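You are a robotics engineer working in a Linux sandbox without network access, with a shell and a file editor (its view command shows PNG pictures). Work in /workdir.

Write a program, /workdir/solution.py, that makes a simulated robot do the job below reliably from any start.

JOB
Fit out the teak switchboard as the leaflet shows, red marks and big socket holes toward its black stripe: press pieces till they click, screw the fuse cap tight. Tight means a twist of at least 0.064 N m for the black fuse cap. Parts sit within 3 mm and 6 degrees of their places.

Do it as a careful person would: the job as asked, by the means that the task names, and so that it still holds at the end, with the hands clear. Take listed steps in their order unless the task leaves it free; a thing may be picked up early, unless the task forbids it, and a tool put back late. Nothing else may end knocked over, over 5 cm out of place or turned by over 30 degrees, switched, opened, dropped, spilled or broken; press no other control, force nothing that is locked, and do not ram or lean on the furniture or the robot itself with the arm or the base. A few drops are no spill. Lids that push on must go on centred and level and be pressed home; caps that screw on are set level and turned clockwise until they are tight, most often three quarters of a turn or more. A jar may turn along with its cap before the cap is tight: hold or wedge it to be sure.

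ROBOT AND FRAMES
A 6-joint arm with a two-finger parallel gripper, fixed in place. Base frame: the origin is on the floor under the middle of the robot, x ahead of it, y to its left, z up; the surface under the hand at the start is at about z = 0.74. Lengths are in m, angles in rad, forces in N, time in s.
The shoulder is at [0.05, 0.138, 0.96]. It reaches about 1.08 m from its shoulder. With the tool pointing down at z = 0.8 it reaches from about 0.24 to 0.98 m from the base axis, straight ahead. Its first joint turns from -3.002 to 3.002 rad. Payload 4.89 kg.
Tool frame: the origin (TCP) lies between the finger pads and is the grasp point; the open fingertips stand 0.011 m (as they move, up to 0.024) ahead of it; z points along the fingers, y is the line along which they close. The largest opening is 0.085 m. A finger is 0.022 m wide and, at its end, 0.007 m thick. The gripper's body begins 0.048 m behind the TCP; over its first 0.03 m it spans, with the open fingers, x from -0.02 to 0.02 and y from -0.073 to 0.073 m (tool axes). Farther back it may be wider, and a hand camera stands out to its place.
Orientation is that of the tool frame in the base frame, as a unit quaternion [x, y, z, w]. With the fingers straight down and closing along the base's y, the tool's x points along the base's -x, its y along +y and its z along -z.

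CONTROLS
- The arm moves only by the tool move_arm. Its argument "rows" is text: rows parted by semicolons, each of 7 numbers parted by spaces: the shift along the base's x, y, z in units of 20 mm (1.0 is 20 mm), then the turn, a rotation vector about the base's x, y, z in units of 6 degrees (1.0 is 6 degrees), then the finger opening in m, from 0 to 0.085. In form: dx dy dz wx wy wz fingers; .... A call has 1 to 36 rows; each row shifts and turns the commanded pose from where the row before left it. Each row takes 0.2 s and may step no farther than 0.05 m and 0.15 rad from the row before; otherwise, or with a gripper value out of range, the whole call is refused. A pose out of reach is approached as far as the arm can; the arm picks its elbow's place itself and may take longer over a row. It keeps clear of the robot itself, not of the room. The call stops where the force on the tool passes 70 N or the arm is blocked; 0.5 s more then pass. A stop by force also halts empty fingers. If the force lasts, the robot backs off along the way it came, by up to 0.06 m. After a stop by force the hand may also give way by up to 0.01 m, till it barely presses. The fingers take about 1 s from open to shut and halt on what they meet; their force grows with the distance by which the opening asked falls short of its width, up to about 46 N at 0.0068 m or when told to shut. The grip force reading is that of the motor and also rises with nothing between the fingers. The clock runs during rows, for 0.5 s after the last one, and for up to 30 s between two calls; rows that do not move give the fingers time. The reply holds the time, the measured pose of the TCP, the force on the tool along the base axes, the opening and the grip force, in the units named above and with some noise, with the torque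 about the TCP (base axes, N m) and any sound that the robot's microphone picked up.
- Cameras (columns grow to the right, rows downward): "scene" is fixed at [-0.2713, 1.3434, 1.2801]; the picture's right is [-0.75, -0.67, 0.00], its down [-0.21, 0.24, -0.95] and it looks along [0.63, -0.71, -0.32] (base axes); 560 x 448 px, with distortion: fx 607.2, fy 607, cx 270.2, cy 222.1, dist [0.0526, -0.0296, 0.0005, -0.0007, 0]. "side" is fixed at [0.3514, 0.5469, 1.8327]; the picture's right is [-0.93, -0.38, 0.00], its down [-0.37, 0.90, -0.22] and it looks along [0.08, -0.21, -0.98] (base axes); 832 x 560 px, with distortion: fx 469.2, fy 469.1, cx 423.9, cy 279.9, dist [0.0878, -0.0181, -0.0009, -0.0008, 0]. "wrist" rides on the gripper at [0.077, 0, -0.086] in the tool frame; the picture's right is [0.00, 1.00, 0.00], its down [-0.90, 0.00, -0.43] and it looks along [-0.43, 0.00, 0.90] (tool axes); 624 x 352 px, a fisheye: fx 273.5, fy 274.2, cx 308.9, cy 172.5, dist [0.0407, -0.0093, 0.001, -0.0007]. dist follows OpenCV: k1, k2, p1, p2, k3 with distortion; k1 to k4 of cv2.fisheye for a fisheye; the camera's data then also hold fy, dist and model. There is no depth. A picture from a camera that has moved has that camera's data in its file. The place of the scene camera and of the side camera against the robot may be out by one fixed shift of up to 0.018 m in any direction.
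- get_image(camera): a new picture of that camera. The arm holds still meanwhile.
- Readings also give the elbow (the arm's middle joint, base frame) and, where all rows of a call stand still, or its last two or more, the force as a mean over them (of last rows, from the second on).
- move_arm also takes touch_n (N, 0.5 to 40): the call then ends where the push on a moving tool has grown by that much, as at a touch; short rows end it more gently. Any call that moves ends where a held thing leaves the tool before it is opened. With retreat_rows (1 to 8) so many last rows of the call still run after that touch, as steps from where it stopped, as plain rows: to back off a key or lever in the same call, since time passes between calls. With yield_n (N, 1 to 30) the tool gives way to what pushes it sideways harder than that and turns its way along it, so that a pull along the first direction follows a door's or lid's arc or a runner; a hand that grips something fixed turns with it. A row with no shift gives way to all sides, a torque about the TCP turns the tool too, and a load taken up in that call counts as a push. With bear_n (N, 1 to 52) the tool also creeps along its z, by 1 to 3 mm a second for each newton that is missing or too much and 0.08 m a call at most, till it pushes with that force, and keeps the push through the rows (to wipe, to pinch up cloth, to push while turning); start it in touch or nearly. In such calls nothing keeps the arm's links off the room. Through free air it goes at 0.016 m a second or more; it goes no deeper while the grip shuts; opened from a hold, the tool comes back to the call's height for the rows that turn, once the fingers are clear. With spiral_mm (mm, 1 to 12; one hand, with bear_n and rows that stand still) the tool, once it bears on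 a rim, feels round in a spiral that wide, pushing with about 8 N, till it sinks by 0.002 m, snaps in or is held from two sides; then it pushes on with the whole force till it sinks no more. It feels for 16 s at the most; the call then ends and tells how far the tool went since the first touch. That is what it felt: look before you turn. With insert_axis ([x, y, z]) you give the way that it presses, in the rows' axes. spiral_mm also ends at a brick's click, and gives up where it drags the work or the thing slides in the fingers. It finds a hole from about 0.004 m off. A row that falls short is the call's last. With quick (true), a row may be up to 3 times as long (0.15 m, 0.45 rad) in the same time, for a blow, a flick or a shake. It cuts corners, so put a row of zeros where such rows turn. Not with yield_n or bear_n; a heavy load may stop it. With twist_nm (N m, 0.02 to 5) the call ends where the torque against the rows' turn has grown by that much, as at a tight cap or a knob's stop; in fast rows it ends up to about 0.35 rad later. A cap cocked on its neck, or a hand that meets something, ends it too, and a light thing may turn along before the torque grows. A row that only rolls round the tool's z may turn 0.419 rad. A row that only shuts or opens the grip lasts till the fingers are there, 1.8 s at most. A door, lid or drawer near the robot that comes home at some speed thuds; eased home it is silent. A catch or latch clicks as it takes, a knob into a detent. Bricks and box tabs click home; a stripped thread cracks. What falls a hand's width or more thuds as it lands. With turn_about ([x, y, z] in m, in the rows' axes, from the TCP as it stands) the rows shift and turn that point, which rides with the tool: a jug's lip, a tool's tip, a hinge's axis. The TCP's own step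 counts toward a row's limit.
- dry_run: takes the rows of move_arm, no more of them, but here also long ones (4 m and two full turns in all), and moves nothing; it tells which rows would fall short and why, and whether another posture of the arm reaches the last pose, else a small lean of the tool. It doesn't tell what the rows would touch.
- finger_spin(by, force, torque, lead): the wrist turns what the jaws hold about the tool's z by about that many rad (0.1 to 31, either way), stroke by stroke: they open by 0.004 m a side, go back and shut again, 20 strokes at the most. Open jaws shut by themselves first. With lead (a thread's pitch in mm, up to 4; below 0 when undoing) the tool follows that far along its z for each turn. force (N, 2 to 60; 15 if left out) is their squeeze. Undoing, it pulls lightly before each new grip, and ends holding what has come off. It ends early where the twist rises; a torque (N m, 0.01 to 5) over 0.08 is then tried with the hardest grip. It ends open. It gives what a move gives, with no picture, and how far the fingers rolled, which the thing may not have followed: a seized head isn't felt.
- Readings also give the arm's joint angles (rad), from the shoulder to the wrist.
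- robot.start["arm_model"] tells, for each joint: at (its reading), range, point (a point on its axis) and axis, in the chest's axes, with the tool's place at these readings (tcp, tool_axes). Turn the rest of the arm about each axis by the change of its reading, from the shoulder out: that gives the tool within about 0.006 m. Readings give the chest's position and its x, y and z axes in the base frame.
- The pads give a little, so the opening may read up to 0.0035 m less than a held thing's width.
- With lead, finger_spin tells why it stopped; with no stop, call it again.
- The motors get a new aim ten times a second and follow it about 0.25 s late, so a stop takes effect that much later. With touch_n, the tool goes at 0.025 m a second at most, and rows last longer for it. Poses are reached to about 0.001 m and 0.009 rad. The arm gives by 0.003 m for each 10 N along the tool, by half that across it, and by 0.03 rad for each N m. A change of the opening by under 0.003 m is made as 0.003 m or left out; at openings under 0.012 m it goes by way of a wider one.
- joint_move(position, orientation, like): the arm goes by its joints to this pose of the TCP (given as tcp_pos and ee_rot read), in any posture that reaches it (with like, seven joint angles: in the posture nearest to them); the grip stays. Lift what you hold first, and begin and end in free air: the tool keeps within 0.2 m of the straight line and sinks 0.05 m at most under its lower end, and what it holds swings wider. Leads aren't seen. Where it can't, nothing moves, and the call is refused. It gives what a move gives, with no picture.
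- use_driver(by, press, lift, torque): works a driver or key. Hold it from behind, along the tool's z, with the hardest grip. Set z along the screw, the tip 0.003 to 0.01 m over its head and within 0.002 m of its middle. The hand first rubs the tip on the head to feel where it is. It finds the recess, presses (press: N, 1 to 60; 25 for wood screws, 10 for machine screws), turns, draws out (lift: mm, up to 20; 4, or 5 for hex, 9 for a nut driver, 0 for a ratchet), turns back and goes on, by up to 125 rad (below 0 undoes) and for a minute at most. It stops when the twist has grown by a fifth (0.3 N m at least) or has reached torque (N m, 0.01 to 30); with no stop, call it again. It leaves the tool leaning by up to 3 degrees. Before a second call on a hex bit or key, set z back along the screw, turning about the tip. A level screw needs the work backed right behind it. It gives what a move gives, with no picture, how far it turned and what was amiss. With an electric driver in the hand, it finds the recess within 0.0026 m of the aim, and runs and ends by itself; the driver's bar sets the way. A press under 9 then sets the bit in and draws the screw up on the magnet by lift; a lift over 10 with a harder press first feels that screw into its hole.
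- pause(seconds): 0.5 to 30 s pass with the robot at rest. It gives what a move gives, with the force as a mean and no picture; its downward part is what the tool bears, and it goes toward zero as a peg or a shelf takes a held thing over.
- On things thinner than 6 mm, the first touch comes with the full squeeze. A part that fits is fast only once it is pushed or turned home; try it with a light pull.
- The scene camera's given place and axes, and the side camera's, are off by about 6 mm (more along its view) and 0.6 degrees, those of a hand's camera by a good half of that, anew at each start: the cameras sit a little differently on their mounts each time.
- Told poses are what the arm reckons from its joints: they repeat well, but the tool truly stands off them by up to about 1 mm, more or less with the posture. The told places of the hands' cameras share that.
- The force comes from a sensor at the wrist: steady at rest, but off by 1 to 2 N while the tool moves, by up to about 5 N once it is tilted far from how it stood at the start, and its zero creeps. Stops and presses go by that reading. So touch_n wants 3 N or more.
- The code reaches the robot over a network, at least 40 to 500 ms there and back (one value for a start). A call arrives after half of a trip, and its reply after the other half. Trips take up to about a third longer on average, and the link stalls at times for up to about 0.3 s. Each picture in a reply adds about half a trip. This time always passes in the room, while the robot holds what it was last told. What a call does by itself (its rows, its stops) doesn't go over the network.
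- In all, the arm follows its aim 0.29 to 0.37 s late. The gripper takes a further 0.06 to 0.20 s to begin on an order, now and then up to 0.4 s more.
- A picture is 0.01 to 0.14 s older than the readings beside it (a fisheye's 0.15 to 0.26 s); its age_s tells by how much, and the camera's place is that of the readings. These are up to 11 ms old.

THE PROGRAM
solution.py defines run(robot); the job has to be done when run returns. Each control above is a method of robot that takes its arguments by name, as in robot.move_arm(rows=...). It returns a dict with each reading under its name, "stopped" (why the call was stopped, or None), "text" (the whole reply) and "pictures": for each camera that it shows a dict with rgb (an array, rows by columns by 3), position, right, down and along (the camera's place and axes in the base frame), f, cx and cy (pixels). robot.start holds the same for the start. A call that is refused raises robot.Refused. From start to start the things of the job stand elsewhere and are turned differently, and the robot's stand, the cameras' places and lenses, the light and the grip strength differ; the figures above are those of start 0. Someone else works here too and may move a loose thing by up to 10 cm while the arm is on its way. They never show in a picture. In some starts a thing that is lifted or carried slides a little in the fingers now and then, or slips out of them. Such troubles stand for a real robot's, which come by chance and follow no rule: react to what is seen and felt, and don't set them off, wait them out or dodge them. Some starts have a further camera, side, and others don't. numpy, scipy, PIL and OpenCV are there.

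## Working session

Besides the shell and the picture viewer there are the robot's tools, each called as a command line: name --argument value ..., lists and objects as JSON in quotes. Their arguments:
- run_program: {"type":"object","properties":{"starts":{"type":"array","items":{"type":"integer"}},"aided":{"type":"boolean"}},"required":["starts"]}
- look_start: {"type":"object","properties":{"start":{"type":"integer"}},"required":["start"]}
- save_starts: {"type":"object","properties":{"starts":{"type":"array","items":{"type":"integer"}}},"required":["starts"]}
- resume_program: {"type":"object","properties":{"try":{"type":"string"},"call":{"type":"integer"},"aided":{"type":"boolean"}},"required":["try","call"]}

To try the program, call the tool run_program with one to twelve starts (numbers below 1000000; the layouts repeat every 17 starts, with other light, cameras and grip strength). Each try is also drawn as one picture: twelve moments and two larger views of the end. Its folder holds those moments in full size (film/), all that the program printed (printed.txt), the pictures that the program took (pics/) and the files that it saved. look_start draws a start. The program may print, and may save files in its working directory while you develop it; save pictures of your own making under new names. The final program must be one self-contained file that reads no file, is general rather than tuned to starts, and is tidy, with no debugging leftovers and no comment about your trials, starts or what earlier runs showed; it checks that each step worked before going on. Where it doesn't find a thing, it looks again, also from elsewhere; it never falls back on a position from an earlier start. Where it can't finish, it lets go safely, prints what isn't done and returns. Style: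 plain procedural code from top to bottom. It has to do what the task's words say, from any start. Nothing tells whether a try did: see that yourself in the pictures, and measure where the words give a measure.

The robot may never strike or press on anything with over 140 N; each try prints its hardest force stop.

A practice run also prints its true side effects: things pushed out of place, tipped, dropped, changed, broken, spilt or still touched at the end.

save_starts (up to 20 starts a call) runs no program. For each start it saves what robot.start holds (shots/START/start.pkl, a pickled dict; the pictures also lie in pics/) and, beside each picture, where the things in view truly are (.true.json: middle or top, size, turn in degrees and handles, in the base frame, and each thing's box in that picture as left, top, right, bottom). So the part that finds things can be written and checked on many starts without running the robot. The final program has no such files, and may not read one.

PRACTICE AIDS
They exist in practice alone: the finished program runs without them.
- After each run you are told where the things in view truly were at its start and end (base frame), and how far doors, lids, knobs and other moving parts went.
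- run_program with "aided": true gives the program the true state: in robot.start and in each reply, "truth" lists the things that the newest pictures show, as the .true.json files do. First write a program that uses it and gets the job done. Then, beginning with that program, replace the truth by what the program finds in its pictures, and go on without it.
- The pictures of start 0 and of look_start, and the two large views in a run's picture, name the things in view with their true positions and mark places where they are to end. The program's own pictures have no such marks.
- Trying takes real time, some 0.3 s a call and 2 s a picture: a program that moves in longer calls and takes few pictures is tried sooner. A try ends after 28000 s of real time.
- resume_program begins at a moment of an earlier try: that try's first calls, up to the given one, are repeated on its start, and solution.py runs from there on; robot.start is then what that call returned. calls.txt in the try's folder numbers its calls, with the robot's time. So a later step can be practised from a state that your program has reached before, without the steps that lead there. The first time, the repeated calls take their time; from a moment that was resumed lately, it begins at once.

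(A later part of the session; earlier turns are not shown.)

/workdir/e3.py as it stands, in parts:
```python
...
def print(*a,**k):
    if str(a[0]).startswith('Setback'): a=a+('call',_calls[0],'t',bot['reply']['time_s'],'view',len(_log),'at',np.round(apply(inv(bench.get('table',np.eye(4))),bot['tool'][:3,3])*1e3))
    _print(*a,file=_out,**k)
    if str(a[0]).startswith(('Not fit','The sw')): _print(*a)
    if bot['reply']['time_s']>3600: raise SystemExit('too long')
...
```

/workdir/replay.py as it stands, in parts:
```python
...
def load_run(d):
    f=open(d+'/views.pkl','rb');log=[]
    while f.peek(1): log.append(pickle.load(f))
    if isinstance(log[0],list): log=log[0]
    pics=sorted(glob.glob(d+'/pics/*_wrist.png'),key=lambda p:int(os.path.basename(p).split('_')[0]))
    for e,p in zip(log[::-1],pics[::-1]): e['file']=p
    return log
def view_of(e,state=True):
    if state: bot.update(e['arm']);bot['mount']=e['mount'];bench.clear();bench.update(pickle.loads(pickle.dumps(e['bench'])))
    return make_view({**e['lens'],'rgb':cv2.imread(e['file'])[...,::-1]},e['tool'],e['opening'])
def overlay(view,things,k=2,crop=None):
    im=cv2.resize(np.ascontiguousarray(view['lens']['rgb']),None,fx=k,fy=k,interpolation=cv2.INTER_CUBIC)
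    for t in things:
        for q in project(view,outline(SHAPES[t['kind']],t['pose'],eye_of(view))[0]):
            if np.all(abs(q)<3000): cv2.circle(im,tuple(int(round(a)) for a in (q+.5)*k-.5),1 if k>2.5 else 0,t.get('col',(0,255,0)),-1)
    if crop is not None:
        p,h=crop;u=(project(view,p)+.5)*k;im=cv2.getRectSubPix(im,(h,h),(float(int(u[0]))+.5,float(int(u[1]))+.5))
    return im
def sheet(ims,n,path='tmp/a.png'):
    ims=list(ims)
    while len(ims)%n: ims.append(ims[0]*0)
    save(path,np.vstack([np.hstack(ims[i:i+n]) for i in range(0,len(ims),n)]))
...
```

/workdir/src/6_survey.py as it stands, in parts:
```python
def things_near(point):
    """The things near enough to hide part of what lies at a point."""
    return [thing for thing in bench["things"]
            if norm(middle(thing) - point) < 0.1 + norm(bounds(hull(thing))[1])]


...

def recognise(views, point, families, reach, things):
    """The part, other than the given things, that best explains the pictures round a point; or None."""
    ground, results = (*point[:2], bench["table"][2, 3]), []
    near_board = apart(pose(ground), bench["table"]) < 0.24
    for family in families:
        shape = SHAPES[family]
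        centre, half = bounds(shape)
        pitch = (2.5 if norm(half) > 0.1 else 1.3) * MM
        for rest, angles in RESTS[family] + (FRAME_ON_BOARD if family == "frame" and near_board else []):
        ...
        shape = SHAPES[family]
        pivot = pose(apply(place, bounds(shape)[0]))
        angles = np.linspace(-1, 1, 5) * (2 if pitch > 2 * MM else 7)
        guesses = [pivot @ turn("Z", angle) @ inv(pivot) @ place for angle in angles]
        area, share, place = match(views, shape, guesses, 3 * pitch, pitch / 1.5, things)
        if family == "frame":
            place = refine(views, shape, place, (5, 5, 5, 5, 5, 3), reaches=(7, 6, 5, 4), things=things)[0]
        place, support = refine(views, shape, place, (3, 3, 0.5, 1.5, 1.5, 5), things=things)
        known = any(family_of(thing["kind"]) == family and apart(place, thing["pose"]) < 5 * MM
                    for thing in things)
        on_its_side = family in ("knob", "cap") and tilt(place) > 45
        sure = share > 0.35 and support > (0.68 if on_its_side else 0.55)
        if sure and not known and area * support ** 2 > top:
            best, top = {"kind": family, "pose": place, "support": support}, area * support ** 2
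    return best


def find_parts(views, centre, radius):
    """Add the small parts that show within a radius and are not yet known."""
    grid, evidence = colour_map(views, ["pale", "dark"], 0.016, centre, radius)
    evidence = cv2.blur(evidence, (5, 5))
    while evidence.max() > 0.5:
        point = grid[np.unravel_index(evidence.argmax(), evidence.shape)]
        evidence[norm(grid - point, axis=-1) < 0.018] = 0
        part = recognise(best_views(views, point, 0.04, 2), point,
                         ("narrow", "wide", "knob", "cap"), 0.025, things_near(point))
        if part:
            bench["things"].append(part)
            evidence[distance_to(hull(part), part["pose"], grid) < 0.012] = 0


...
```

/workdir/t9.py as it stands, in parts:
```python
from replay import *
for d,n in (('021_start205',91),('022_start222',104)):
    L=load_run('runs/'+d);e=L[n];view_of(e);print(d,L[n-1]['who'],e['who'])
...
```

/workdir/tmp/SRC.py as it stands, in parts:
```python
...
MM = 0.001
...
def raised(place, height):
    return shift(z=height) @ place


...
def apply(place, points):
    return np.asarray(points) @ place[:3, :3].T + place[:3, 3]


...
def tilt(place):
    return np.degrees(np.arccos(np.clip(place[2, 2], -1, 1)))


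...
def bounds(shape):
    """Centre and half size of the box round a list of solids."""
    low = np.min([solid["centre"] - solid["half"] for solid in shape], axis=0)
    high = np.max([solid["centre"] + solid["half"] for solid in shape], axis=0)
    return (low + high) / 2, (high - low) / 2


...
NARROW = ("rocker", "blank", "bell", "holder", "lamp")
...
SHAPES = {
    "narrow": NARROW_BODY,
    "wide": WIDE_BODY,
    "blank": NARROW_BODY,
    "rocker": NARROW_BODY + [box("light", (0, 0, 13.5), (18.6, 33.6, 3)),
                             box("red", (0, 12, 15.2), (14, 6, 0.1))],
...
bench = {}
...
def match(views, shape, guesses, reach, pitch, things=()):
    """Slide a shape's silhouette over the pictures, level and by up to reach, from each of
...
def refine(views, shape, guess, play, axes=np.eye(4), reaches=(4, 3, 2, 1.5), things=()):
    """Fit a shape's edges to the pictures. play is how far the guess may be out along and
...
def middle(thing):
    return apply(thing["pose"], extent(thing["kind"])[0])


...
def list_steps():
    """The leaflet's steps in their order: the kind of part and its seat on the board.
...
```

run_program --starts '[228,229,230,231,232,233,234,235]' --aided true

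```text
start 228: the program ran to its end; ended at 2114 s after 968 calls; force stops 0; side effects: none; picture: runs/023_start228/film.png
truly, at the start (base frame, m): cartridge fuse middle [0.57, 0.18, 0.756], turned -90.0 degrees; socket module middle [0.551, -0.336, 0.756], turned -1.0 degrees; socket module middle [0.542, -0.51, 0.756], turned 157.0 degrees; rocker switch module middle [0.528, -0.256, 0.752], turned 147.0 degrees; rocker switch module middle [0.524, -0.409, 0.752], turned 164.0 degrees; rocker switch module middle [0.52, -0.067, 0.752], turned 165.0 degrees; rocker switch module middle [0.629, -0.353, 0.752], turned 124.0 degrees; rocker switch module middle [0.716, -0.378, 0.752], turned -172.0 degrees; rocker switch module middle [0.842, -0.391, 0.752], turned 150.0 degrees; fan regulator middle [0.553, -0.612, 0.761], turned -1.0 degrees; blue bell push middle [0.769, -0.511, 0.752], turned 161.0 degrees; blank module middle [0.646, -0.283, 0.752], turned -92.0 degrees; red pilot lamp middle [0.715, -0.288, 0.752], turned -135.0 degrees; fuse holder middle [0.838, -0.294, 0.752], turned 168.0 degrees; beige cover frame middle [0.798, 0.183, 0.757], turned -86.0 degrees; beige cover frame middle [0.668, 0.206, 0.757], turned -92.0 degrees
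truly, at the end (base frame, m): cartridge fuse middle [0.743, -0.027, 0.801], turned -91.0 degrees; socket module middle [0.743, -0.09, 0.781], turned -90.0 degrees; socket module middle [0.743, -0.165, 0.781], turned -90.0 degrees; rocker switch module middle [0.657, -0.027, 0.783], turned -90.0 degrees; rocker switch module middle [0.657, -0.078, 0.783], turned -90.0 degrees; rocker switch module middle [0.657, -0.003, 0.783], turned -90.0 degrees; rocker switch module middle [0.743, -0.053, 0.783], turned -90.0 degrees; rocker switch module middle [0.657, -0.053, 0.783], turned -90.0 degrees; rocker switch module middle [0.743, -0.127, 0.783], turned -90.0 degrees; fan regulator middle [0.657, -0.115, 0.787], turned 90.0 degrees; blue bell push middle [0.657, -0.153, 0.783], turned 90.0 degrees; blank module middle [0.657, -0.178, 0.781], turned -90.0 degrees; red pilot lamp middle [0.743, -0.003, 0.783], turned -90.0 degrees; fuse holder middle [0.743, -0.028, 0.785], turned -90.0 degrees; beige cover frame middle [0.657, -0.09, 0.789], turned -90.0 degrees; beige cover frame middle [0.743, -0.09, 0.789], turned -90.0 degrees
The switchboard is fitted out.

start 229: the program ran to its end; ended at 1648 s after 708 calls; force stops 0; side effects: none; picture: runs/023_start229/film.png
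truly, at the start (base frame, m): cartridge fuse middle [0.47, 0.58, 0.756], turned -90.0 degrees; socket module middle [0.428, 0.017, 0.756], turned 56.0 degrees; socket module middle [0.434, 0.324, 0.756], turned 82.0 degrees; rocker switch module middle [0.51, -0.052, 0.752], turned -136.0 degrees; rocker switch module middle [0.54, 0.128, 0.752], turned 53.0 degrees; rocker switch module middle [0.808, -0.101, 0.752], turned -161.0 degrees; rocker switch module middle [0.71, -0.189, 0.752], turned -114.0 degrees; rocker switch module middle [0.619, -0.078, 0.752], turned -103.0 degrees; rocker switch module middle [0.451, -0.188, 0.752], turned 113.0 degrees; fan regulator middle [0.431, 0.205, 0.761], turned -31.0 degrees; blue bell push middle [0.416, -0.064, 0.752], turned 52.0 degrees; blank module middle [0.646, 0.048, 0.752], turned 56.0 degrees; red pilot lamp middle [0.59, -0.148, 0.752], turned -180.0 degrees; fuse holder middle [0.699, 0.115, 0.752], turned 9.0 degrees; beige cover frame middle [0.771, 0.631, 0.752], turned -76.0 degrees; beige cover frame middle [0.576, 0.621, 0.757], turned -85.0 degrees
truly, at the end (base frame, m): socket module middle [0.643, 0.235, 0.781], turned -90.0 degrees; socket module middle [0.643, 0.31, 0.781], turned -90.0 degrees; rocker switch module middle [0.557, 0.397, 0.783], turned -90.0 degrees; rocker switch module middle [0.643, 0.273, 0.783], turned -90.0 degrees; rocker switch module middle [0.557, 0.372, 0.783], turned -90.0 degrees; rocker switch module middle [0.557, 0.322, 0.783], turned -90.0 degrees; rocker switch module middle [0.643, 0.347, 0.783], turned -90.0 degrees; rocker switch module middle [0.557, 0.348, 0.783], turned -90.0 degrees; fan regulator middle [0.557, 0.285, 0.787], turned -90.0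 degrees; blue bell push middle [0.557, 0.247, 0.783], turned 90.0 degrees; blank module middle [0.557, 0.223, 0.781], turned 90.0 degrees; red pilot lamp middle [0.643, 0.398, 0.783], turned -90.0 degrees; fuse holder middle [0.643, 0.373, 0.785], turned 89.0 degrees; beige cover frame middle [0.643, 0.31, 0.789], turned -90.0 degrees; beige cover frame middle [0.557, 0.31, 0.789], turned -90.0 degrees; regulator knob middle [0.557, 0.285, 0.806], turned 106.0 degrees
The switchboard is fitted out.

start 230: the program ran to its end; ended at 2034 s after 1021 calls; force stops 0; side effects: none; picture: runs/023_start230/film.png
truly, at the start (base frame, m): cartridge fuse middle [0.52, 0.73, 0.756], turned -90.0 degrees; socket module middle [0.561, 0.122, 0.756], turned 94.0 degrees; socket module middle [0.459, 0.26, 0.756], turned 44.0 degrees; rocker switch module middle [0.491, 0.39, 0.752], turned -120.0 degrees; rocker switch module middle [0.508, -0.036, 0.752], turned 132.0 degrees; rocker switch module middle [0.64, 0.304, 0.755], turned -112.0 degrees; rocker switch module middle [0.565, 0.041, 0.752], turned 160.0 degrees; rocker switch module middle [0.592, 0.242, 0.752], turned 97.0 degrees; rocker switch module middle [0.725, 0.273, 0.752], turned -22.0 degrees; fan regulator middle [0.797, 0.29, 0.761], turned 152.0 degrees; blue bell push middle [0.728, 0.08, 0.752], turned -143.0 degrees; blank module middle [0.82, 0.424, 0.752], turned -67.0 degrees; red pilot lamp middle [0.64, 0.091, 0.752], turned 48.0 degrees; fuse holder middle [0.796, 0.513, 0.752], turned 159.0 degrees; beige cover frame middle [0.745, 0.734, 0.757], turned -94.0 degrees; beige cover frame middle [0.621, 0.778, 0.757], turned -88.0 degrees
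truly, at the end (base frame, m): cartridge fuse middle [0.725, 0.252, 0.776], turned 180.0 degrees; socket module middle [0.693, 0.46, 0.781], turned -90.0 degrees; socket module middle [0.693, 0.385, 0.781], turned -90.0 degrees; rocker switch module middle [0.607, 0.522, 0.783], turned -90.0 degrees; rocker switch module middle [0.607, 0.498, 0.783], turned -90.0 degrees; rocker switch module middle [0.607, 0.472, 0.783], turned -90.0 degrees; rocker switch module middle [0.607, 0.548, 0.783], turned -90.0 degrees; rocker switch module middle [0.693, 0.422, 0.783], turned -90.0 degrees; rocker switch module middle [0.693, 0.497, 0.783], turned -90.0 degrees; fan regulator middle [0.607, 0.435, 0.787], turned -90.0 degrees; blue bell push middle [0.607, 0.397, 0.783], turned -90.0 degrees; blank module middle [0.607, 0.372, 0.781], turned -90.0 degrees; red pilot lamp middle [0.693, 0.547, 0.783], turned -90.0 degrees; fuse holder middle [0.725, 0.252, 0.759], turned -91.0 degrees; beige cover frame middle [0.607, 0.46, 0.789], turned -90.0 degrees; beige cover frame middle [0.693, 0.46, 0.789], turned -90.0 degrees
The switchboard is fitted out.

start 231: the program ran to its end; ended at 2511 s after 979 calls; force stops 1, the hardest at 70 N; side effects: none; picture: runs/023_start231/film.png
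truly, at the start (base frame, m): socket module middle [0.571, -0.544, 0.756], turned 41.0 degrees; socket module middle [0.423, -0.419, 0.756], turned 136.0 degrees; rocker switch module middle [0.381, -0.463, 0.752], turned 20.0 degrees; rocker switch module middle [0.475, -0.237, 0.752], turned -62.0 degrees; rocker switch module middle [0.84, -0.362, 0.752], turned -2.0 degrees; rocker switch module middle [0.262, -0.482, 0.752], turned 99.0 degrees; rocker switch module middle [0.598, -0.177, 0.752], turned 139.0 degrees; rocker switch module middle [0.604, -0.446, 0.752], turned 91.0 degrees; fan regulator middle [0.716, -0.484, 0.761], turned 140.0 degrees; blue bell push middle [0.429, -0.32, 0.752], turned -48.0 degrees; blank module middle [0.521, -0.347, 0.752], turned -50.0 degrees; red pilot lamp middle [0.67, -0.381, 0.752], turned -177.0 degrees; fuse holder middle [0.502, -0.449, 0.752], turned -26.0 degrees; beige cover frame middle [1.055, -0.095, 0.757], turned -135.0 degrees; beige cover frame middle [0.965, -0.004, 0.757], turned -137.0 degrees; regulator knob middle [0.757, -0.009, 0.749], turned -148.0 degrees
truly, at the end (base frame, m): socket module middle [0.78, -0.271, 0.781], turned -135.0 degrees; socket module middle [0.727, -0.324, 0.781], turned -135.0 degrees; rocker switch module middle [0.764, -0.166, 0.783], turned -135.0 degrees; rocker switch module middle [0.781, -0.148, 0.783], turned -135.0 degrees; rocker switch module middle [0.807, -0.245, 0.783], turned -135.0 degrees; rocker switch module middle [0.728, -0.201, 0.783], turned -135.0 degrees; rocker switch module middle [0.746, -0.184, 0.783], turned -135.0 degrees; rocker switch module middle [0.754, -0.298, 0.783], turned -135.0 degrees; fan regulator middle [0.701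, -0.228, 0.787], turned -134.0 degrees; blue bell push middle [0.675, -0.254, 0.783], turned -135.0 degrees; blank module middle [0.658, -0.272, 0.781], turned 45.0 degrees; red pilot lamp middle [0.661, -0.381, 0.752], turned -179.0 degrees; fuse holder middle [0.824, -0.227, 0.785], turned 44.0 degrees; beige cover frame middle [0.78, -0.271, 0.789], turned -135.0 degrees; beige cover frame middle [0.719, -0.21, 0.789], turned -135.0 degrees; regulator knob middle [0.619, -0.075, 0.755], turned 120.0 degrees
The switchboard is fitted out.

start 232: the program ran to its end; ended at 1598 s after 782 calls; force stops 0; side effects: none; picture: runs/023_start232/film.png
truly, at the start (base frame, m): cartridge fuse middle [0.52, 0.63, 0.756], turned -90.0 degrees; socket module middle [0.629, -0.047, 0.756], turned 77.0 degrees; socket module middle [0.596, 0.028, 0.756], turned -8.0 degrees; rocker switch module middle [0.615, -0.159, 0.752], turned -73.0 degrees; rocker switch module middle [0.51, -0.105, 0.752], turned 3.0 degrees; rocker switch module middle [0.697, 0.07, 0.752], turned 19.0 degrees; rocker switch module middle [0.501, 0.332, 0.752], turned 20.0 degrees; rocker switch module middle [0.484, 0.142, 0.752], turned -74.0 degrees; rocker switch module middle [0.859, 0.075, 0.752], turned -74.0 degrees; fan regulator middle [0.784, 0.207, 0.761], turned 28.0 degrees; blue bell push middle [0.865, -0.029, 0.752], turned 78.0 degrees; blank module middle [0.814, 0.352, 0.752], turned -31.0 degrees; red pilot lamp middle [0.64, 0.156, 0.752], turned 45.0 degrees; fuse holder middle [0.565, 0.176, 0.752], turned -100.0 degrees; beige cover frame middle [0.767, 0.655, 0.757], turned -88.0 degrees; beige cover frame middle [0.604, 0.673, 0.752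], turned -90.0 degrees
truly, at the end (base frame, m): socket module middle [0.693, 0.285, 0.781], turned -90.0 degrees; socket module middle [0.693, 0.36, 0.781], turned -90.0 degrees; rocker switch module middle [0.607, 0.398, 0.783], turned -90.0 degrees; rocker switch module middle [0.607, 0.373, 0.783], turned -90.0 degrees; rocker switch module middle [0.607, 0.448, 0.783], turned -90.0 degrees; rocker switch module middle [0.693, 0.323, 0.783], turned -90.0 degrees; rocker switch module middle [0.693, 0.398, 0.783], turned -90.0 degrees; rocker switch module middle [0.607, 0.423, 0.783], turned -90.0 degrees; fan regulator middle [0.607, 0.335, 0.787], turned 90.0 degrees; blue bell push middle [0.607, 0.298, 0.783], turned 90.0 degrees; blank module middle [0.607, 0.273, 0.781], turned -90.0 degrees; red pilot lamp middle [0.693, 0.448, 0.783], turned 90.0 degrees; fuse holder middle [0.693, 0.423, 0.785], turned -89.0 degrees; beige cover frame middle [0.607, 0.36, 0.789], turned -90.0 degrees; beige cover frame middle [0.693, 0.36, 0.789], turned -90.0 degrees; regulator knob middle [0.607, 0.335, 0.806], turned 75.0 degrees
The switchboard is fitted out.

start 233: the program ran to its end; ended at 2100 s after 918 calls; force stops 0; side effects: none; picture: runs/023_start233/film.png
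truly, at the start (base frame, m): cartridge fuse middle [0.57, 0.63, 0.756], turned -90.0 degrees; socket module middle [0.854, -0.091, 0.756], turned 53.0 degrees; socket module middle [0.546, -0.005, 0.756], turned 23.0 degrees; rocker switch module middle [0.625, 0.145, 0.752], turned -32.0 degrees; rocker switch module middle [0.768, -0.037, 0.752], turned -136.0 degrees; rocker switch module middle [0.58, -0.124, 0.752], turned -152.0 degrees; rocker switch module middle [0.892, 0.102, 0.752], turned -152.0 degrees; rocker switch module middle [0.637, 0.007, 0.752], turned 39.0 degrees; rocker switch module middle [0.514, -0.134, 0.752], turned -145.0 degrees; fan regulator middle [0.527, 0.245, 0.761], turned -128.0 degrees; blue bell push middle [0.542, 0.124, 0.752], turned 23.0 degrees; blank module middle [0.808, 0.168, 0.752], turned -143.0 degrees; red pilot lamp middle [0.701, 0.089, 0.752], turned -27.0 degrees; fuse holder middle [0.771, 0.04, 0.752], turned -31.0 degrees; beige cover frame middle [0.799, 0.67, 0.757], turned -93.0 degrees; beige cover frame middle [0.685, 0.655, 0.757], turned -90.0 degrees
truly, at the end (base frame, m): cartridge fuse middle [0.743, 0.422, 0.801], turned 34.0 degrees; socket module middle [0.743, 0.285, 0.781], turned -90.0 degrees; socket module middle [0.743, 0.36, 0.781], turned -90.0 degrees; rocker switch module middle [0.743, 0.323, 0.783], turned -90.0 degrees; rocker switch module middle [0.743, 0.398, 0.783], turned -90.0 degrees; rocker switch module middle [0.657, 0.423, 0.783], turned -90.0 degrees; rocker switch module middle [0.657, 0.373, 0.783], turned -90.0 degrees; rocker switch module middle [0.657, 0.448, 0.783], turned -90.0 degrees; rocker switch module middle [0.657, 0.398, 0.783], turned -90.0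 degrees; fan regulator middle [0.657, 0.335, 0.787], turned -90.0 degrees; blue bell push middle [0.657, 0.298, 0.783], turned 90.0 degrees; blank module middle [0.657, 0.273, 0.781], turned 90.0 degrees; red pilot lamp middle [0.743, 0.448, 0.783], turned -90.0 degrees; fuse holder middle [0.743, 0.423, 0.785], turned -91.0 degrees; beige cover frame middle [0.743, 0.36, 0.789], turned -90.0 degrees; beige cover frame middle [0.657, 0.36, 0.789], turned -90.0 degrees
The switchboard is fitted out.

start 234: the program ran to its end; ended at 1802 s after 781 calls; force stops 0; side effects: none; picture: runs/023_start234/film.png
truly, at the start (base frame, m): cartridge fuse middle [0.62, 0.63, 0.756], turned -90.0 degrees; socket module middle [0.978, 0.09, 0.756], turned 53.0 degrees; socket module middle [0.624, 0.17, 0.756], turned 161.0 degrees; rocker switch module middle [0.92, -0.118, 0.752], turned 75.0 degrees; rocker switch module middle [0.553, 0.119, 0.752], turned 173.0 degrees; rocker switch module middle [0.597, 0.345, 0.752], turned -50.0 degrees; rocker switch module middle [0.613, -0.049, 0.752], turned 20.0 degrees; rocker switch module middle [0.788, 0.075, 0.752], turned 111.0 degrees; rocker switch module middle [0.759, 0.197, 0.752], turned 134.0 degrees; fan regulator middle [0.722, -0.143, 0.761], turned 63.0 degrees; blue bell push middle [0.622, -0.161, 0.752], turned -18.0 degrees; blank module middle [0.89, 0.334, 0.752], turned 8.0 degrees; red pilot lamp middle [0.887, 0.031, 0.752], turned 128.0 degrees; fuse holder middle [0.646, 0.078, 0.752], turned 153.0 degrees; beige cover frame middle [0.88, 0.668, 0.757], turned -89.0 degrees; beige cover frame middle [0.735, 0.655, 0.757], turned -90.0 degrees
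truly, at the end (base frame, m): cartridge fuse middle [0.792, 0.423, 0.801], turned -178.0 degrees; socket module middle [0.793, 0.285, 0.781], turned -90.0 degrees; socket module middle [0.793, 0.36, 0.781], turned -90.0 degrees; rocker switch module middle [0.707, 0.423, 0.783], turned -90.0 degrees; rocker switch module middle [0.707, 0.398, 0.783], turned -90.0 degrees; rocker switch module middle [0.707, 0.448, 0.783], turned -90.0 degrees; rocker switch module middle [0.707, 0.373, 0.783], turned -90.0 degrees; rocker switch module middle [0.793, 0.323, 0.783], turned -90.0 degrees; rocker switch module middle [0.793, 0.398, 0.783], turned -90.0 degrees; fan regulator middle [0.707, 0.335, 0.787], turned 90.0 degrees; blue bell push middle [0.707, 0.298, 0.783], turned 90.0 degrees; blank module middle [0.707, 0.273, 0.781], turned 90.0 degrees; red pilot lamp middle [0.793, 0.448, 0.783], turned -90.0 degrees; fuse holder middle [0.793, 0.423, 0.785], turned -90.0 degrees; beige cover frame middle [0.793, 0.36, 0.789], turned -90.0 degrees; beige cover frame middle [0.707, 0.36, 0.789], turned -90.0 degrees
The switchboard is fitted out.

start 235: the program ran to its end; ended at 1717 s after 897 calls; force stops 0; side effects: sb switch on the floor; picture: runs/023_start235/film.png
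truly, at the start (base frame, m): cartridge fuse middle [0.52, 0.58, 0.756], turned -90.0 degrees; socket module middle [0.489, -0.196, 0.756], turned -62.0 degrees; socket module middle [0.492, 0.256, 0.756], turned -93.0 degrees; rocker switch module middle [0.604, 0.043, 0.752], turned -64.0 degrees; rocker switch module middle [0.456, 0.143, 0.752], turned 0.0 degrees; rocker switch module middle [0.467, 0.35, 0.752], turned 144.0 degrees; rocker switch module middle [0.748, 0.072, 0.752], turned -15.0 degrees; rocker switch module middle [0.522, 0.041, 0.752], turned -111.0 degrees; rocker switch module middle [0.87, -0.062, 0.752], turned 13.0 degrees; fan regulator middle [0.779, -0.181, 0.761], turned 146.0 degrees; blue bell push middle [0.753, 0.002, 0.752], turned -176.0 degrees; blank module middle [0.6, -0.184, 0.752], turned 162.0 degrees; red pilot lamp middle [0.463, -0.102, 0.752], turned -166.0 degrees; fuse holder middle [0.853, 0.074, 0.752], turned 10.0 degrees; beige cover frame middle [0.781, 0.582, 0.757], turned -96.0 degrees; beige cover frame middle [0.639, 0.626, 0.757], turned -89.0 degrees
truly, at the end (base frame, m): socket module middle [0.693, 0.235, 0.781], turned -90.0 degrees; socket module middle [0.693, 0.31, 0.781], turned -90.0 degrees; rocker switch module middle [0.607, 0.373, 0.783], turned -90.0 degrees; rocker switch module middle [0.607, 0.348, 0.783], turned -90.0 degrees; rocker switch module middle [0.693, 0.273, 0.783], turned -90.0 degrees; rocker switch module middle [0.693, 0.348, 0.783], turned -90.0 degrees; rocker switch module middle [0.92, 0.361, 0.012], turned -47.0 degrees; rocker switch module middle [0.607, 0.398, 0.783], turned -90.0 degrees; fan regulator middle [0.607, 0.285, 0.787], turned -90.0 degrees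; blue bell push middle [0.607, 0.248, 0.783], turned -90.0 degrees; blank module middle [0.607, 0.223, 0.781], turned -90.0 degrees; red pilot lamp middle [0.693, 0.398, 0.783], turned -90.0 degrees; fuse holder middle [0.693, 0.373, 0.785], turned 89.0 degrees; beige cover frame middle [0.607, 0.31, 0.789], turned -90.0 degrees; beige cover frame middle [0.693, 0.31, 0.789], turned -90.0 degrees; regulator knob middle [0.607, 0.285, 0.806], turned -141.0 degrees
The switchboard is fitted out.
```

```bash
cd /workdir; cat > sb.sh <<'E'
for d in runs/$1_*; do echo "## $d"; grep '^Setback\|^INJ\|heard: pop' $d/log.txt | sed -e 's/Setback: //; s/ t [0-9.]* view / v/; s/ call / c/; s/ out of the fingers//; s/the //g; s/\.//g' | tr -s ' ' | awk '/^INJ/{i="(inj)";next} {k=$1$2$3; if (k!=p||$2=="slipped") print "  " $0 i; p=k;i=""}' | cut -c1-150; grep -A12 CRASH $d/log.txt | tail -4; done
E
sh sb.sh 023
```

```text
## runs/023_start228
  frame slipped c642 v132 at [-271 -17 105](inj)
  knob slipped c690 v142 at [-192 167 105](inj)
  fuse slipped c752 v156 at [-62 43 116](inj)
  no fuse is to be had c791 v174 at [-229 -63 210]
  FAILED fuse c923 v234 at [-230 -63 210]
  cap slipped c936 v237 at [-153 7 116](inj)
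## runs/023_start229
  frame slipped c548 v112 at [-225 -33 111](inj)
  frame slipped c597 v122 at [-219 -49 83](inj)
## runs/023_start230
  frame slipped c653 v141 at [-230 -16 105](inj)
  frame slipped c672 v146 at [-155 6 117]
  knob slipped c721 v157 at [ 25 -43 101](inj)
  no knob is to be had c750 v171 at [ 151 -121 218]
  FAILED knob c842 v215 at [ 90 -121 218]
  cap slipped c881 v223 at [-62 43 130](inj)
   > 893 [05, 01, -05] heard: pop
  no cap is to be had c925 v239 at [ 120 -121 218]
  FAILED cap c1017 v283 at [ 151 -121 218]
## runs/023_start231
  regulator slipped c448 v96 at [ 24 -43 94](inj)
  holder slipped c608 v127 at [330 -46 64]
  fingers missed narrow c661 v139 at [175 51 74]
  FAILED lamp c736 v164 at [169 33 75]
  knob slipped c807 v177 at [ 25 -43 129](inj)
  no knob is to be had c836 v191 at [ 150 -122 216]
  FAILED knob c928 v235 at [ 90 -122 216]
## runs/023_start232
  rocker slipped c225 v59 at [231 14 106](inj)
  knob slipped c681 v139 at [-220 -96 93](inj)
## runs/023_start233
  socket slipped c103 v37 at [253 96 108]
  knob slipped c699 v148 at [-222 -84 96](inj)
  fuse slipped c785 v172 at [-107 6 122](inj)
  cap slipped c867 v193 at [-62 43 130](inj)
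## runs/023_start234
  socket is no longer where it was c92 v34 at [298 207 77]
  frame slipped c622 v132 at [-130 -24 111]
## runs/023_start235
  rocker slipped c358 v82 at [ 51 -59 124](inj)
  no rocker is to be had c399 v100 at [ 149 -119 213]
  FAILED rocker c491 v144 at [ 89 -119 213]
  frame slipped c690 v178 at [-50 7 121](inj)
  knob slipped c763 v193 at [ 25 -43 130](inj)
  cap slipped c847 v211 at [-74 28 125](inj)
```

```bash
cd /workdir && grep -A60 '== lamp' runs/023_start231/log.txt | cut -c1-140 | head -40; cat > t5.py <<'E'
from replay import *
ims=[]
for d,ns in (('231',(134,136,138,163,177,179)),('230',(157,159,225))):
    log=load_run('runs/023_start'+d)
    for n in ns:
        e=log[n];v=view_of(e);th=[t for t in log[n+1]['bench']['things'] if not t.get('seated') and t['kind'] not in ('board','leaflet')]
        print(d,n,e['who'][1:],[(t['kind'],apply(inv(bench['table']),middle(t))*1e3) for t in th if t['kind'] in NARROW+('narrow','knob')])
        ims.append(overlay(v,th,k=1))
sheet(ims,3)
E
python3 t5.py
```

```text
== lamp call 646 t 1651.6
seen ('narrow', 0.83)
seen ('narrow', 0.82)
plan 90 0.032 None
pre 0.76 [ 0.32 -0.11  0.06]
shut 0.035 59.8 [0.1, 1.5, 1.3] None
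Setback: the fingers missed the narrow. call 661 t 1682.5 view 139 at [175.  51.  74.]
seen ('narrow', 0.84)
seen ('narrow', 0.8)
plan 90 0.032 None
pre 0.92 [-0.41 -0.27  0.06]
shut 0.0353 60.2 [-0.2, 1.4, 0.8] None
Setback: the fingers missed the narrow. call 676 t 1711.8 view 144 at [165.  36.  76.]
seen ('narrow', 0.79)
seen ('narrow', 0.83)
plan 90 0.032 None
pre 0.93 [-0.02  0.04 -0.02]
shut 0.035 59.7 [0.0, 1.4, 1.8] None
Setback: the fingers missed the narrow. call 691 t 1743.2 view 149 at [165.  35.  76.]
seen ('narrow', 0.8)
seen ('narrow', 0.79)
plan 90 0.032 None
pre 0.86 [ 0.22 -0.05  0.06]
shut 0.035 59.3 [0.2, 1.3, 1.5] None
Setback: the fingers missed the narrow. call 706 t 1774.0 view 154 at [166.  34.  76.]
seen ('narrow', 0.83)
seen ('narrow', 0.81)
plan 90 0.032 None
pre 0.96 [ 0.01 -0.01  0.01]
shut 0.035 59.2 [0.2, 1.4, 1.0] None
Setback: the fingers missed the narrow. call 721 t 1805.5 view 159 at [168.  34.  76.]
seen ('narrow', 0.8)
seen ('narrow', 0.87)
plan 90 0.032 None
pre 0.95 [ 0.25 -0.21  0.13]
shut 0.035 59.7 [0.0, 1.8, 1.1] None
Setback: the fingers missed the narrow. call 736 t 1837.4 view 164 at [169.  33.  75.]
Setback: FAILED lamp call 736 t 1837.4 view 164 at [169.  33.  75.]
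== frame call 737 t 1839.3
seen ('frame', 0.84)
231 134 ['fetch', 'inspect', 'look_at'] [('knob', array([-169.7, -159.1,    8.1])), ('narrow', array([157.1,  42.3,  11.2]))]
231 136 ['fetch', 'inspect', 'look_at'] [('knob', array([-169.7, -159.1,    8.1])), ('narrow', array([157.1,  42. ,  11.1]))]
231 138 ['fit_part', 'fetch', 'pick'] [('knob', array([-169.7, -159.1,    8.1])), ('narrow', array([157. ,  42.4,  11.1]))]
231 163 ['fit_part', 'fetch', 'pick'] [('knob', array([-169.7, -159.1,    8.1])), ('narrow', array([162.2,  37.4,  10.7]))]
231 177 ['search_round', 'look_over', 'look_at'] [('narrow', array([162.2,  37.4,  10.7]))]
231 179 ['stray_on_board', 'board_picture', 'look_at'] [('narrow', array([162.2,  37.4,  10.7]))]
230 157 ['search_round', 'look_over', 'look_at'] []
230 159 ['stray_on_board', 'board_picture', 'look_at'] []
230 225 ['stray_on_board', 'board_picture', 'look_at'] []
```

View /workdir/tmp/a.png

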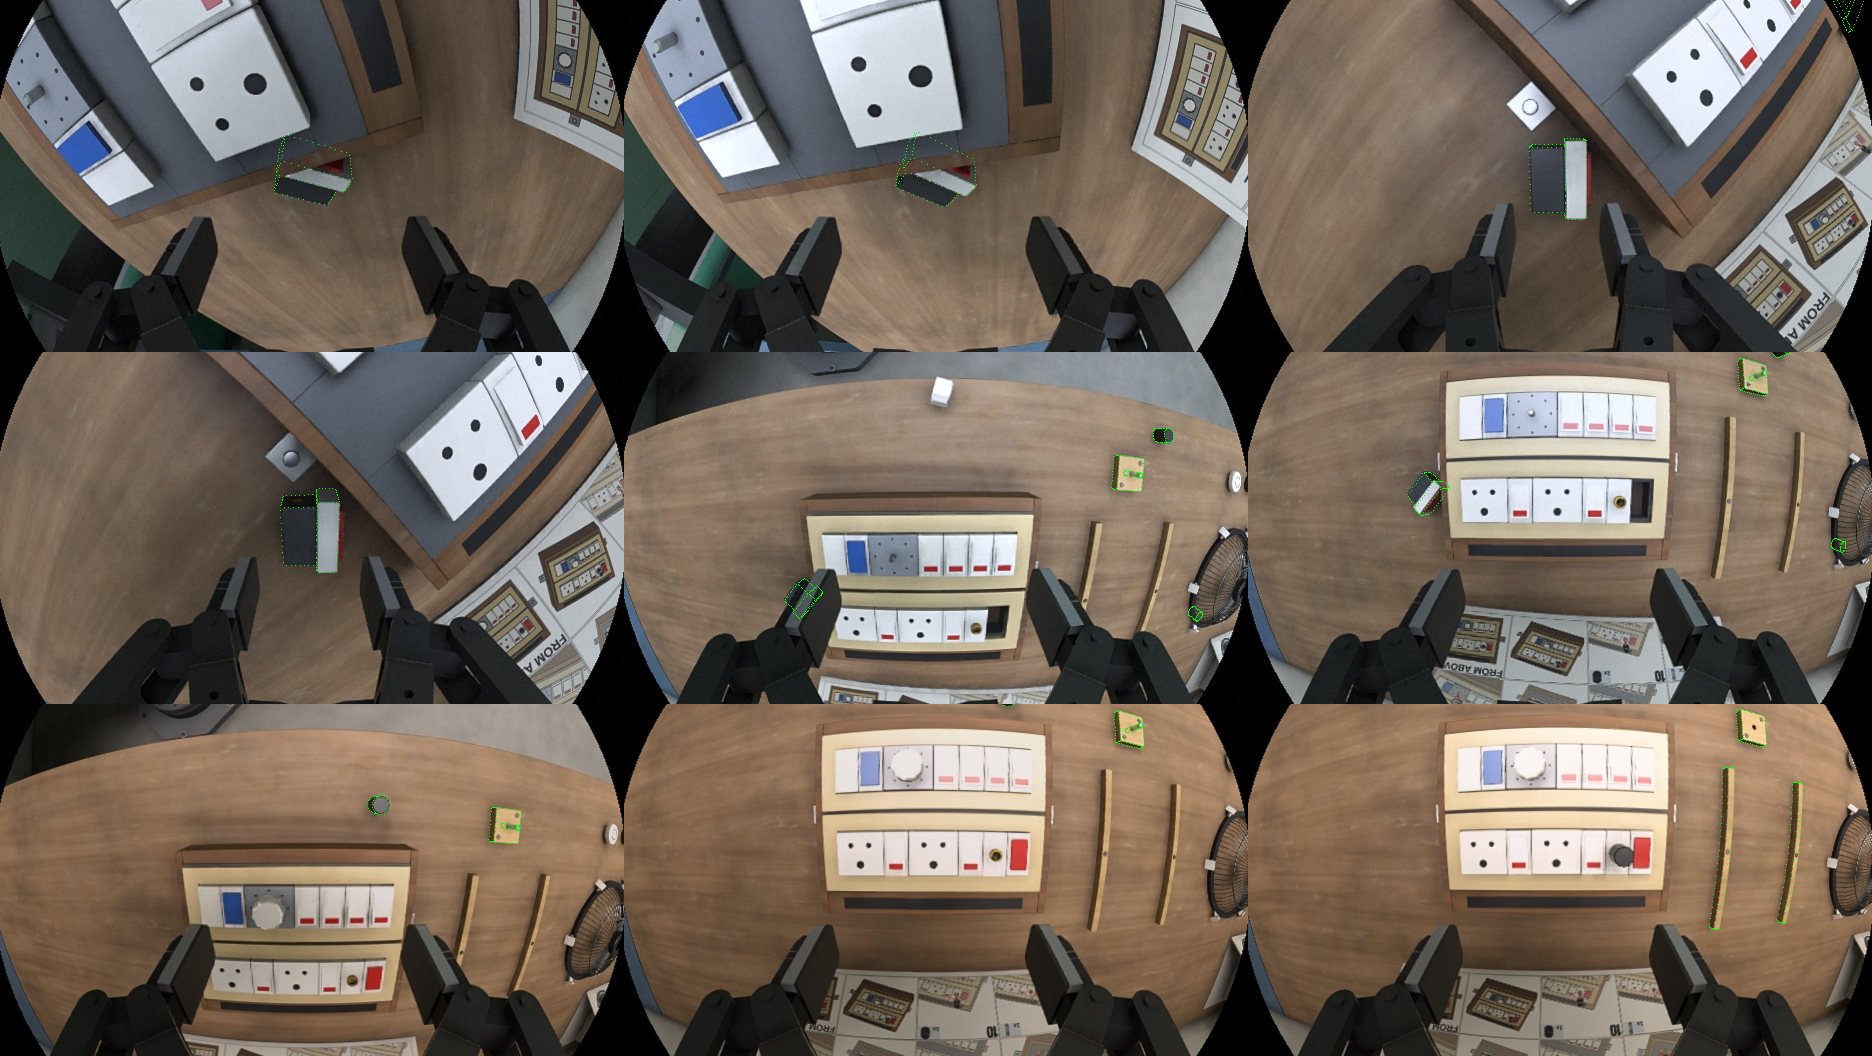

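```bash
cd /workdir && cat > t7.py <<'E'
import replay,sys
from replay import *
S=dict(list_steps())
for d,n,k in (('023_start228',156,'fuse'),('023_start230',157,'knob'),('023_start230',223,'cap'),('023_start233',193,'cap'),('023_start231',96,'regulator'),('023_start231',177,'knob'),('023_start235',193,'knob'),('023_start235',211,'cap'),('023_start233',172,'fuse'),('022_start227',190,'fuse'),('022_start223',148,'fuse'),('022_start225',191,'fuse'),('022_start224',197,'knob'),('022_start224',221,'cap'),('022_start225',109,'regulator'),('022_start226',90,'regulator'),('022_start222',173,'lamp'),('022_start224',137,'frame'),('022_start223',229,'cap')):
    log=load_run('runs/'+d);vs=[view_of(log[n+1]),view_of(log[n])]
    seat=bench['board']@S[k];p,s=refine(vs,SHAPES[k],raised(seat,2*MM),(.5,.5,3,1,1,1),things=things_near(seat[:3,3]))
    m=match(vs,SHAPES[k],[p],MM,MM)[1]
    print(d,k,round(s,2),round(m,2),(p-seat)[:3,3]*1e3)
s=replay.src;i=s.index('def recognise');j=s.index('def find_parts')
exec(s[i:j].replace("        known = any","        print('     ',family,apply(inv(bench['table']),point)*1e3,apply(inv(bench['table']),apply(place,bounds(shape)[0]))*1e3,round(tilt(place)),round(share,2),round(support,2))\n        known = any"),replay.__dict__)
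log=load_run('runs/023_start231')
for n in (177,180,189):
    vs=[view_of(log[n+1]),view_of(log[n])];print(n);find_parts(vs,np.array([.619,-.075,.755]),.05)
E
python3 t7.py
```

```text
023_start228 fuse 0.73 0.58 [-0.1 -0.2 -0.2]
023_start230 knob 0.72 0.8 [ 0.1 -0.  -0.6]
023_start230 cap 0.92 0.96 [ 0.2 -0.   1.5]
023_start233 cap 0.41 -0.32 [-0.4 -0.5  3.6]
023_start231 regulator 0.73 0.92 [0.1 0.7 1.7]
023_start231 knob 0.15 0.4 [-0.1 -0.2  0.2]
023_start235 knob 0.21 0.09 [-0.4  0.2  1.8]
023_start235 cap 0.5 -0.39 [-0.1  0.3  6.5]
023_start233 fuse 0.44 -0.01 [-0.2 -0.3  0.7]
022_start227 fuse 0.43 -0.14 [-0.1  0.1 -2.9]
022_start223 fuse 0.54 0.01 [-0.1 -0.1  0.8]
022_start225 fuse 0.35 -0.07 [-0.2  0.   1.6]
022_start224 knob 0.64 0.95 [-0.6  0.  -0.9]
022_start224 cap 0.93 0.87 [ 0.6 -0.2  0.4]
022_start225 regulator 0.37 0.74 [ 1.2  0.1 -0. ]
022_start226 regulator 0.24 0.23 [-0.4  0.5 -0.6]
022_start222 lamp 0.25 -0.32 [ 0.7 -1.2  2.3]
022_start224 frame 0.62 0.63 [ 0.  -0.3  1.2]
022_start223 cap 0.2 -0.27 [ 0.  -0.7  4.6]
177
      wide [ -59. -231.   16.] [ -26.4 -220.9   21.4] 79 0.31 0.17
      wide [ -59. -231.   16.] [ -28.6 -222.2   23.9] 83 0.31 0.17
      wide [ -59. -231.   16.] [ -27.2 -224.6   16. ] 1 0.27 0.27
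      wide [ -59. -231.   16.] [ -25.4 -236.9   18. ] 179 0.26 0.21
      wide [ -44. -243.   16.] [ -26.4 -221.    21.4] 79 0.31 0.17
      wide [ -44. -243.   16.] [ -24.9 -219.7   23.9] 82 0.31 0.18
      wide [ -44. -243.   16.] [ -28.8 -224.1   16. ] 0 0.27 0.24
      wide [ -44. -243.   16.] [ -25.5 -237.1   18. ] 179 0.26 0.18
      wide [ -29. -216.   16.] [ -31.7 -222.6   21.4] 79 0.31 0.16
      wide [ -29. -216.   16.] [ -25.4 -220.1   23.9] 83 0.31 0.14
      wide [ -29. -216.   16.] [ -25.9 -220.2   16. ] 0 0.27 0.22
      wide [ -29. -216.   16.] [ -25.6 -236.1   18. ] 179 0.26 0.23
      wide [ -26. -243.   16.] [ -26.8 -221.9   21.4] 79 0.31 0.21
      wide [ -26. -243.   16.] [ -20.5 -219.1   23.9] 84 0.31 0.13
      wide [ -26. -243.   16.] [ -28.8 -224.2   16. ] 0 0.27 0.23
      wide [ -26. -243.   16.] [ -26.6 -238.7   18. ] 179 0.26 0.17
      wide [  -8. -240.   16.] [ -26.9 -221.9   21.4] 79 0.31 0.18
      wide [  -8. -240.   16.] [ -20.2 -219.    23.9] 85 0.31 0.18
      wide [  -8. -240.   16.] [ -23.9 -225.1   16. ] 0 0.27 0.25
      wide [  -8. -240.   16.] [ -25.5 -237.1   18. ] 179 0.26 0.17
      wide [  10. -231.   16.] [ -23.4 -222.4   21.4] 80 0.31 0.13
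      wide [  10. -231.   16.] [ -18.1 -219.2   23.9] 85 0.31 0.19
      wide [  10. -231.   16.] [ -23.6 -225.    16. ] 0 0.27 0.24
      wide [  10. -231.   16.] [ -23.6 -234.7   18. ] 180 0.26 0.23
      wide [ -17. -201.   16.] [ -26.7 -221.5   21.4] 79 0.31 0.17
      wide [ -17. -201.   16.] [ -23.8 -217.5   23.9] 85 0.31 0.16
      wide [ -17. -201.   16.] [ -27.2 -224.6   16. ] 0 0.27 0.29
      wide [ -17. -201.   16.] [ -24.8 -237.    18. ] 179 0.26 0.19
      wide [ -11. -222.   16.] [ -26.9 -221.8   21.4] 79 0.31 0.17
      wide [ -11. -222.   16.] [ -22.  -218.3   23.9] 83 0.31 0.13
      wide [ -11. -222.   16.] [ -24.3 -219.2   16. ] 0 0.27 0.22
      wide [ -11. -222.   16.] [ -22.3 -235.    18. ] 180 0.26 0.25
180
      wide [ -53. -237.   16.] [ -79.1 -251.4   18. ] 177 0.91 0.16
      wide [ -53. -237.   16.] [ -84.2 -249.3   21.3] 80 0.8 0.3
      wide [ -53. -237.   16.] [ -82.8 -254.2   23.9] 83 0.8 0.05
      wide [ -53. -237.   16.] [ -81.  -250.5   16. ] 3 0.58 0.37
      wide [ -38. -249.   16.] [ -75.9 -249.3   17.9] 175 0.92 0.2
      wide [ -38. -249.   16.] [ -81.8 -249.2   21.3] 80 0.79 0.25
      wide [ -38. -249.   16.] [ -77.9 -248.7   23.9] 83 0.81 0.09
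      wide [ -38. -249.   16.] [ -82.5 -248.    16. ] 1 0.58 0.33
      wide [ -23. -237.   16.] [ -35.8 -249.1   17.9] 179 0.9 0.15
      wide [ -23. -237.   16.] [ -53.2 -251.    21.3] 80 0.77 0.11
      wide [ -23. -237.   16.] [ -36.7 -246.6   23.9] 84 0.78 0.15
      wide [ -23. -237.   16.] [ -33.  -235.2   15.9] 1 0.51 0.24
      wide [  -5. -246.   16.] [ -36.3 -248.7   17.9] 179 0.9 0.16
      wide [  -5. -246.   16.] [ -37.4 -246.5   23.9] 84 0.78 0.19
      wide [  -5. -246.   16.] [ -37.4 -249.7   21.3] 81 0.77 0.19
      wide [  -5. -246.   16.] [ -33.4 -235.2   16. ] 1 0.51 0.24
      wide [ -17. -207.   16.] [ -14.  -249.9   18. ] 180 0.86 0.12
      wide [ -17. -207.   16.] [ -22.2 -242.8   21.3] 79 0.76 0.18
      wide [ -17. -207.   16.] [ -23.3 -242.4   24. ] 82 0.77 0.17
      wide [ -17. -207.   16.] [ -33.  -235.1   15.9] 1 0.51 0.21
      wide [  10. -234.   16.] [ -12.1 -252.5   18. ] 180 0.88 0.1
      wide [  10. -234.   16.] [ -19.2 -245.8   23.9] 84 0.76 0.15
      wide [  10. -234.   16.] [ -17.1 -245.7   21.3] 81 0.75 0.17
      wide [  10. -234.   16.] [ -33.  -235.2   15.9] 1 0.51 0.22
      wide [ -32. -219.   16.] [ -36.3 -248.8   17.9] 179 0.9 0.16
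      wide [ -32. -219.   16.] [ -30.3 -249.9   21.3] 80 0.77 0.13
      wide [ -32. -219.   16.] [ -38.8 -246.6   23.8] 84 0.78 0.12
      wide [ -32. -219.   16.] [ -33.1 -235.1   15.9] 1 0.51 0.22
      wide [ -35. -201.   16.] [ -34.3 -243.5   18. ] 179 0.81 0.17
      wide [ -35. -201.   16.] [ -37.7 -242.    21.3] 80 0.66 0.07
      wide [ -35. -201.   16.] [ -36.3 -241.7   23.9] 83 0.76 0.1
      wide [ -35. -201.   16.] [ -33.  -235.2   15.9] 1 0.51 0.22
      wide [ -20. -258.   16.] [ -33.  -250.2   17.9] 177 0.9 0.18
      wide [ -20. -258.   16.] [ -68.1 -249.3   21.3] 80 0.78 0.3
      wide [ -20. -258.   16.] [ -56.  -253.5   24. ] 83 0.79 0.03
      wide [ -20. -258.   16.] [ -63.9 -254.6   15.9] 0 0.53 0.07
      wide [  -8. -225.   16.] [ -21.4 -253.9   18. ] 179 0.89 0.16
      wide [  -8. -225.   16.] [ -33.3 -246.7   23.9] 82 0.78 0.15
      wide [  -8. -225.   16.] [ -27.2 -245.1   21.4] 78 0.76 0.17
      wide [  -8. -225.   16.] [ -33.2 -235.1   15.9] 1 0.51 0.23
189
      wide [ -20. -213.   16.] [ -17.7 -250.2   23.9] 83 0.85 0.08
      wide [ -20. -213.   16.] [ -17.7 -252.5   15.9] 1 0.84 0.13
      wide [ -20. -213.   16.] [ -24.9 -249.1   21.3] 80 0.82 0.05
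      wide [ -20. -213.   16.] [ -24.  -252.1   18. ] 180 0.86 0.1
      wide [   4. -237.   16.] [ -11.3 -264.6   16. ] 0 0.85 0.0
      wide [   4. -237.   16.] [  13.8 -255.7   18. ] 180 0.85 0.09
      wide [   4. -237.   16.] [  12.6 -261.5   21.4] 80 0.86 0.0
      wide [   4. -237.   16.] [  17.2 -260.6   23.9] 83 0.85 0.0
      wide [ -23. -231.   16.] [ -18.7 -265.9   16. ] 0 0.86 0.0
      wide [ -23. -231.   16.] [ -31.8 -253.5   17.9] 180 0.86 0.09
      wide [ -23. -231.   16.] [ -14.1 -267.4   21.5] 79 0.85 0.02
      wide [ -23. -231.   16.] [ -17.3 -250.4   23.9] 82 0.85 0.08
      wide [ -50. -240.   16.] [ -23.3 -252.    17.9] 179 0.86 0.11
      wide [ -50. -240.   16.] [ -24.9 -256.4   15.9] 0 0.85 0.11
      wide [ -50. -240.   16.] [ -21.3 -250.    21.4] 80 0.87 0.08
      wide [ -50. -240.   16.] [ -16.2 -250.3   23.8] 82 0.88 0.06
      wide [ -29. -249.   16.] [ -18.3 -266.5   16. ] 0 0.86 0.0
      wide [ -29. -249.   16.] [ -28.7 -253.6   17.9] 180 0.86 0.1
      wide [ -29. -249.   16.] [ -13.6 -269.1   21.5] 79 0.85 0.04
      wide [ -29. -249.   16.] [ -13.3 -250.3   23.8] 82 0.85 0.08
      wide [ -38. -210.   16.] [ -30.8 -253.3   15.9] 1 0.81 0.11
      wide [ -38. -210.   16.] [ -33.9 -251.2   21.3] 80 0.82 0.06
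      wide [ -38. -210.   16.] [ -32.4 -253.3   17.9] 180 0.84 0.1
      wide [ -38. -210.   16.] [ -29.3 -247.8   23.8] 83 0.8 0.09
      wide [ -11. -249.   16.] [ -17.4 -266.5   16. ] 0 0.86 0.0
      wide [ -11. -249.   16.] [ -28.3 -253.2   17.9] 180 0.86 0.1
      wide [ -11. -249.   16.] [  12.9 -261.2   21.4] 80 0.86 0.0
      wide [ -11. -249.   16.] [  16.3 -260.9   23.9] 83 0.85 0.0
      wide [  -2. -207.   16.] [   2.7 -247.5   15.9] 1 0.82 0.29
      wide [  -2. -207.   16.] [  -3.  -249.5   21.4] 80 0.79 0.06
      wide [  -2. -207.   16.] [  -2.3 -247.5   23.9] 83 0.8 0.08
      wide [  -2. -207.   16.] [   2.8 -248.5   17.9] 179 0.83 0.18
```

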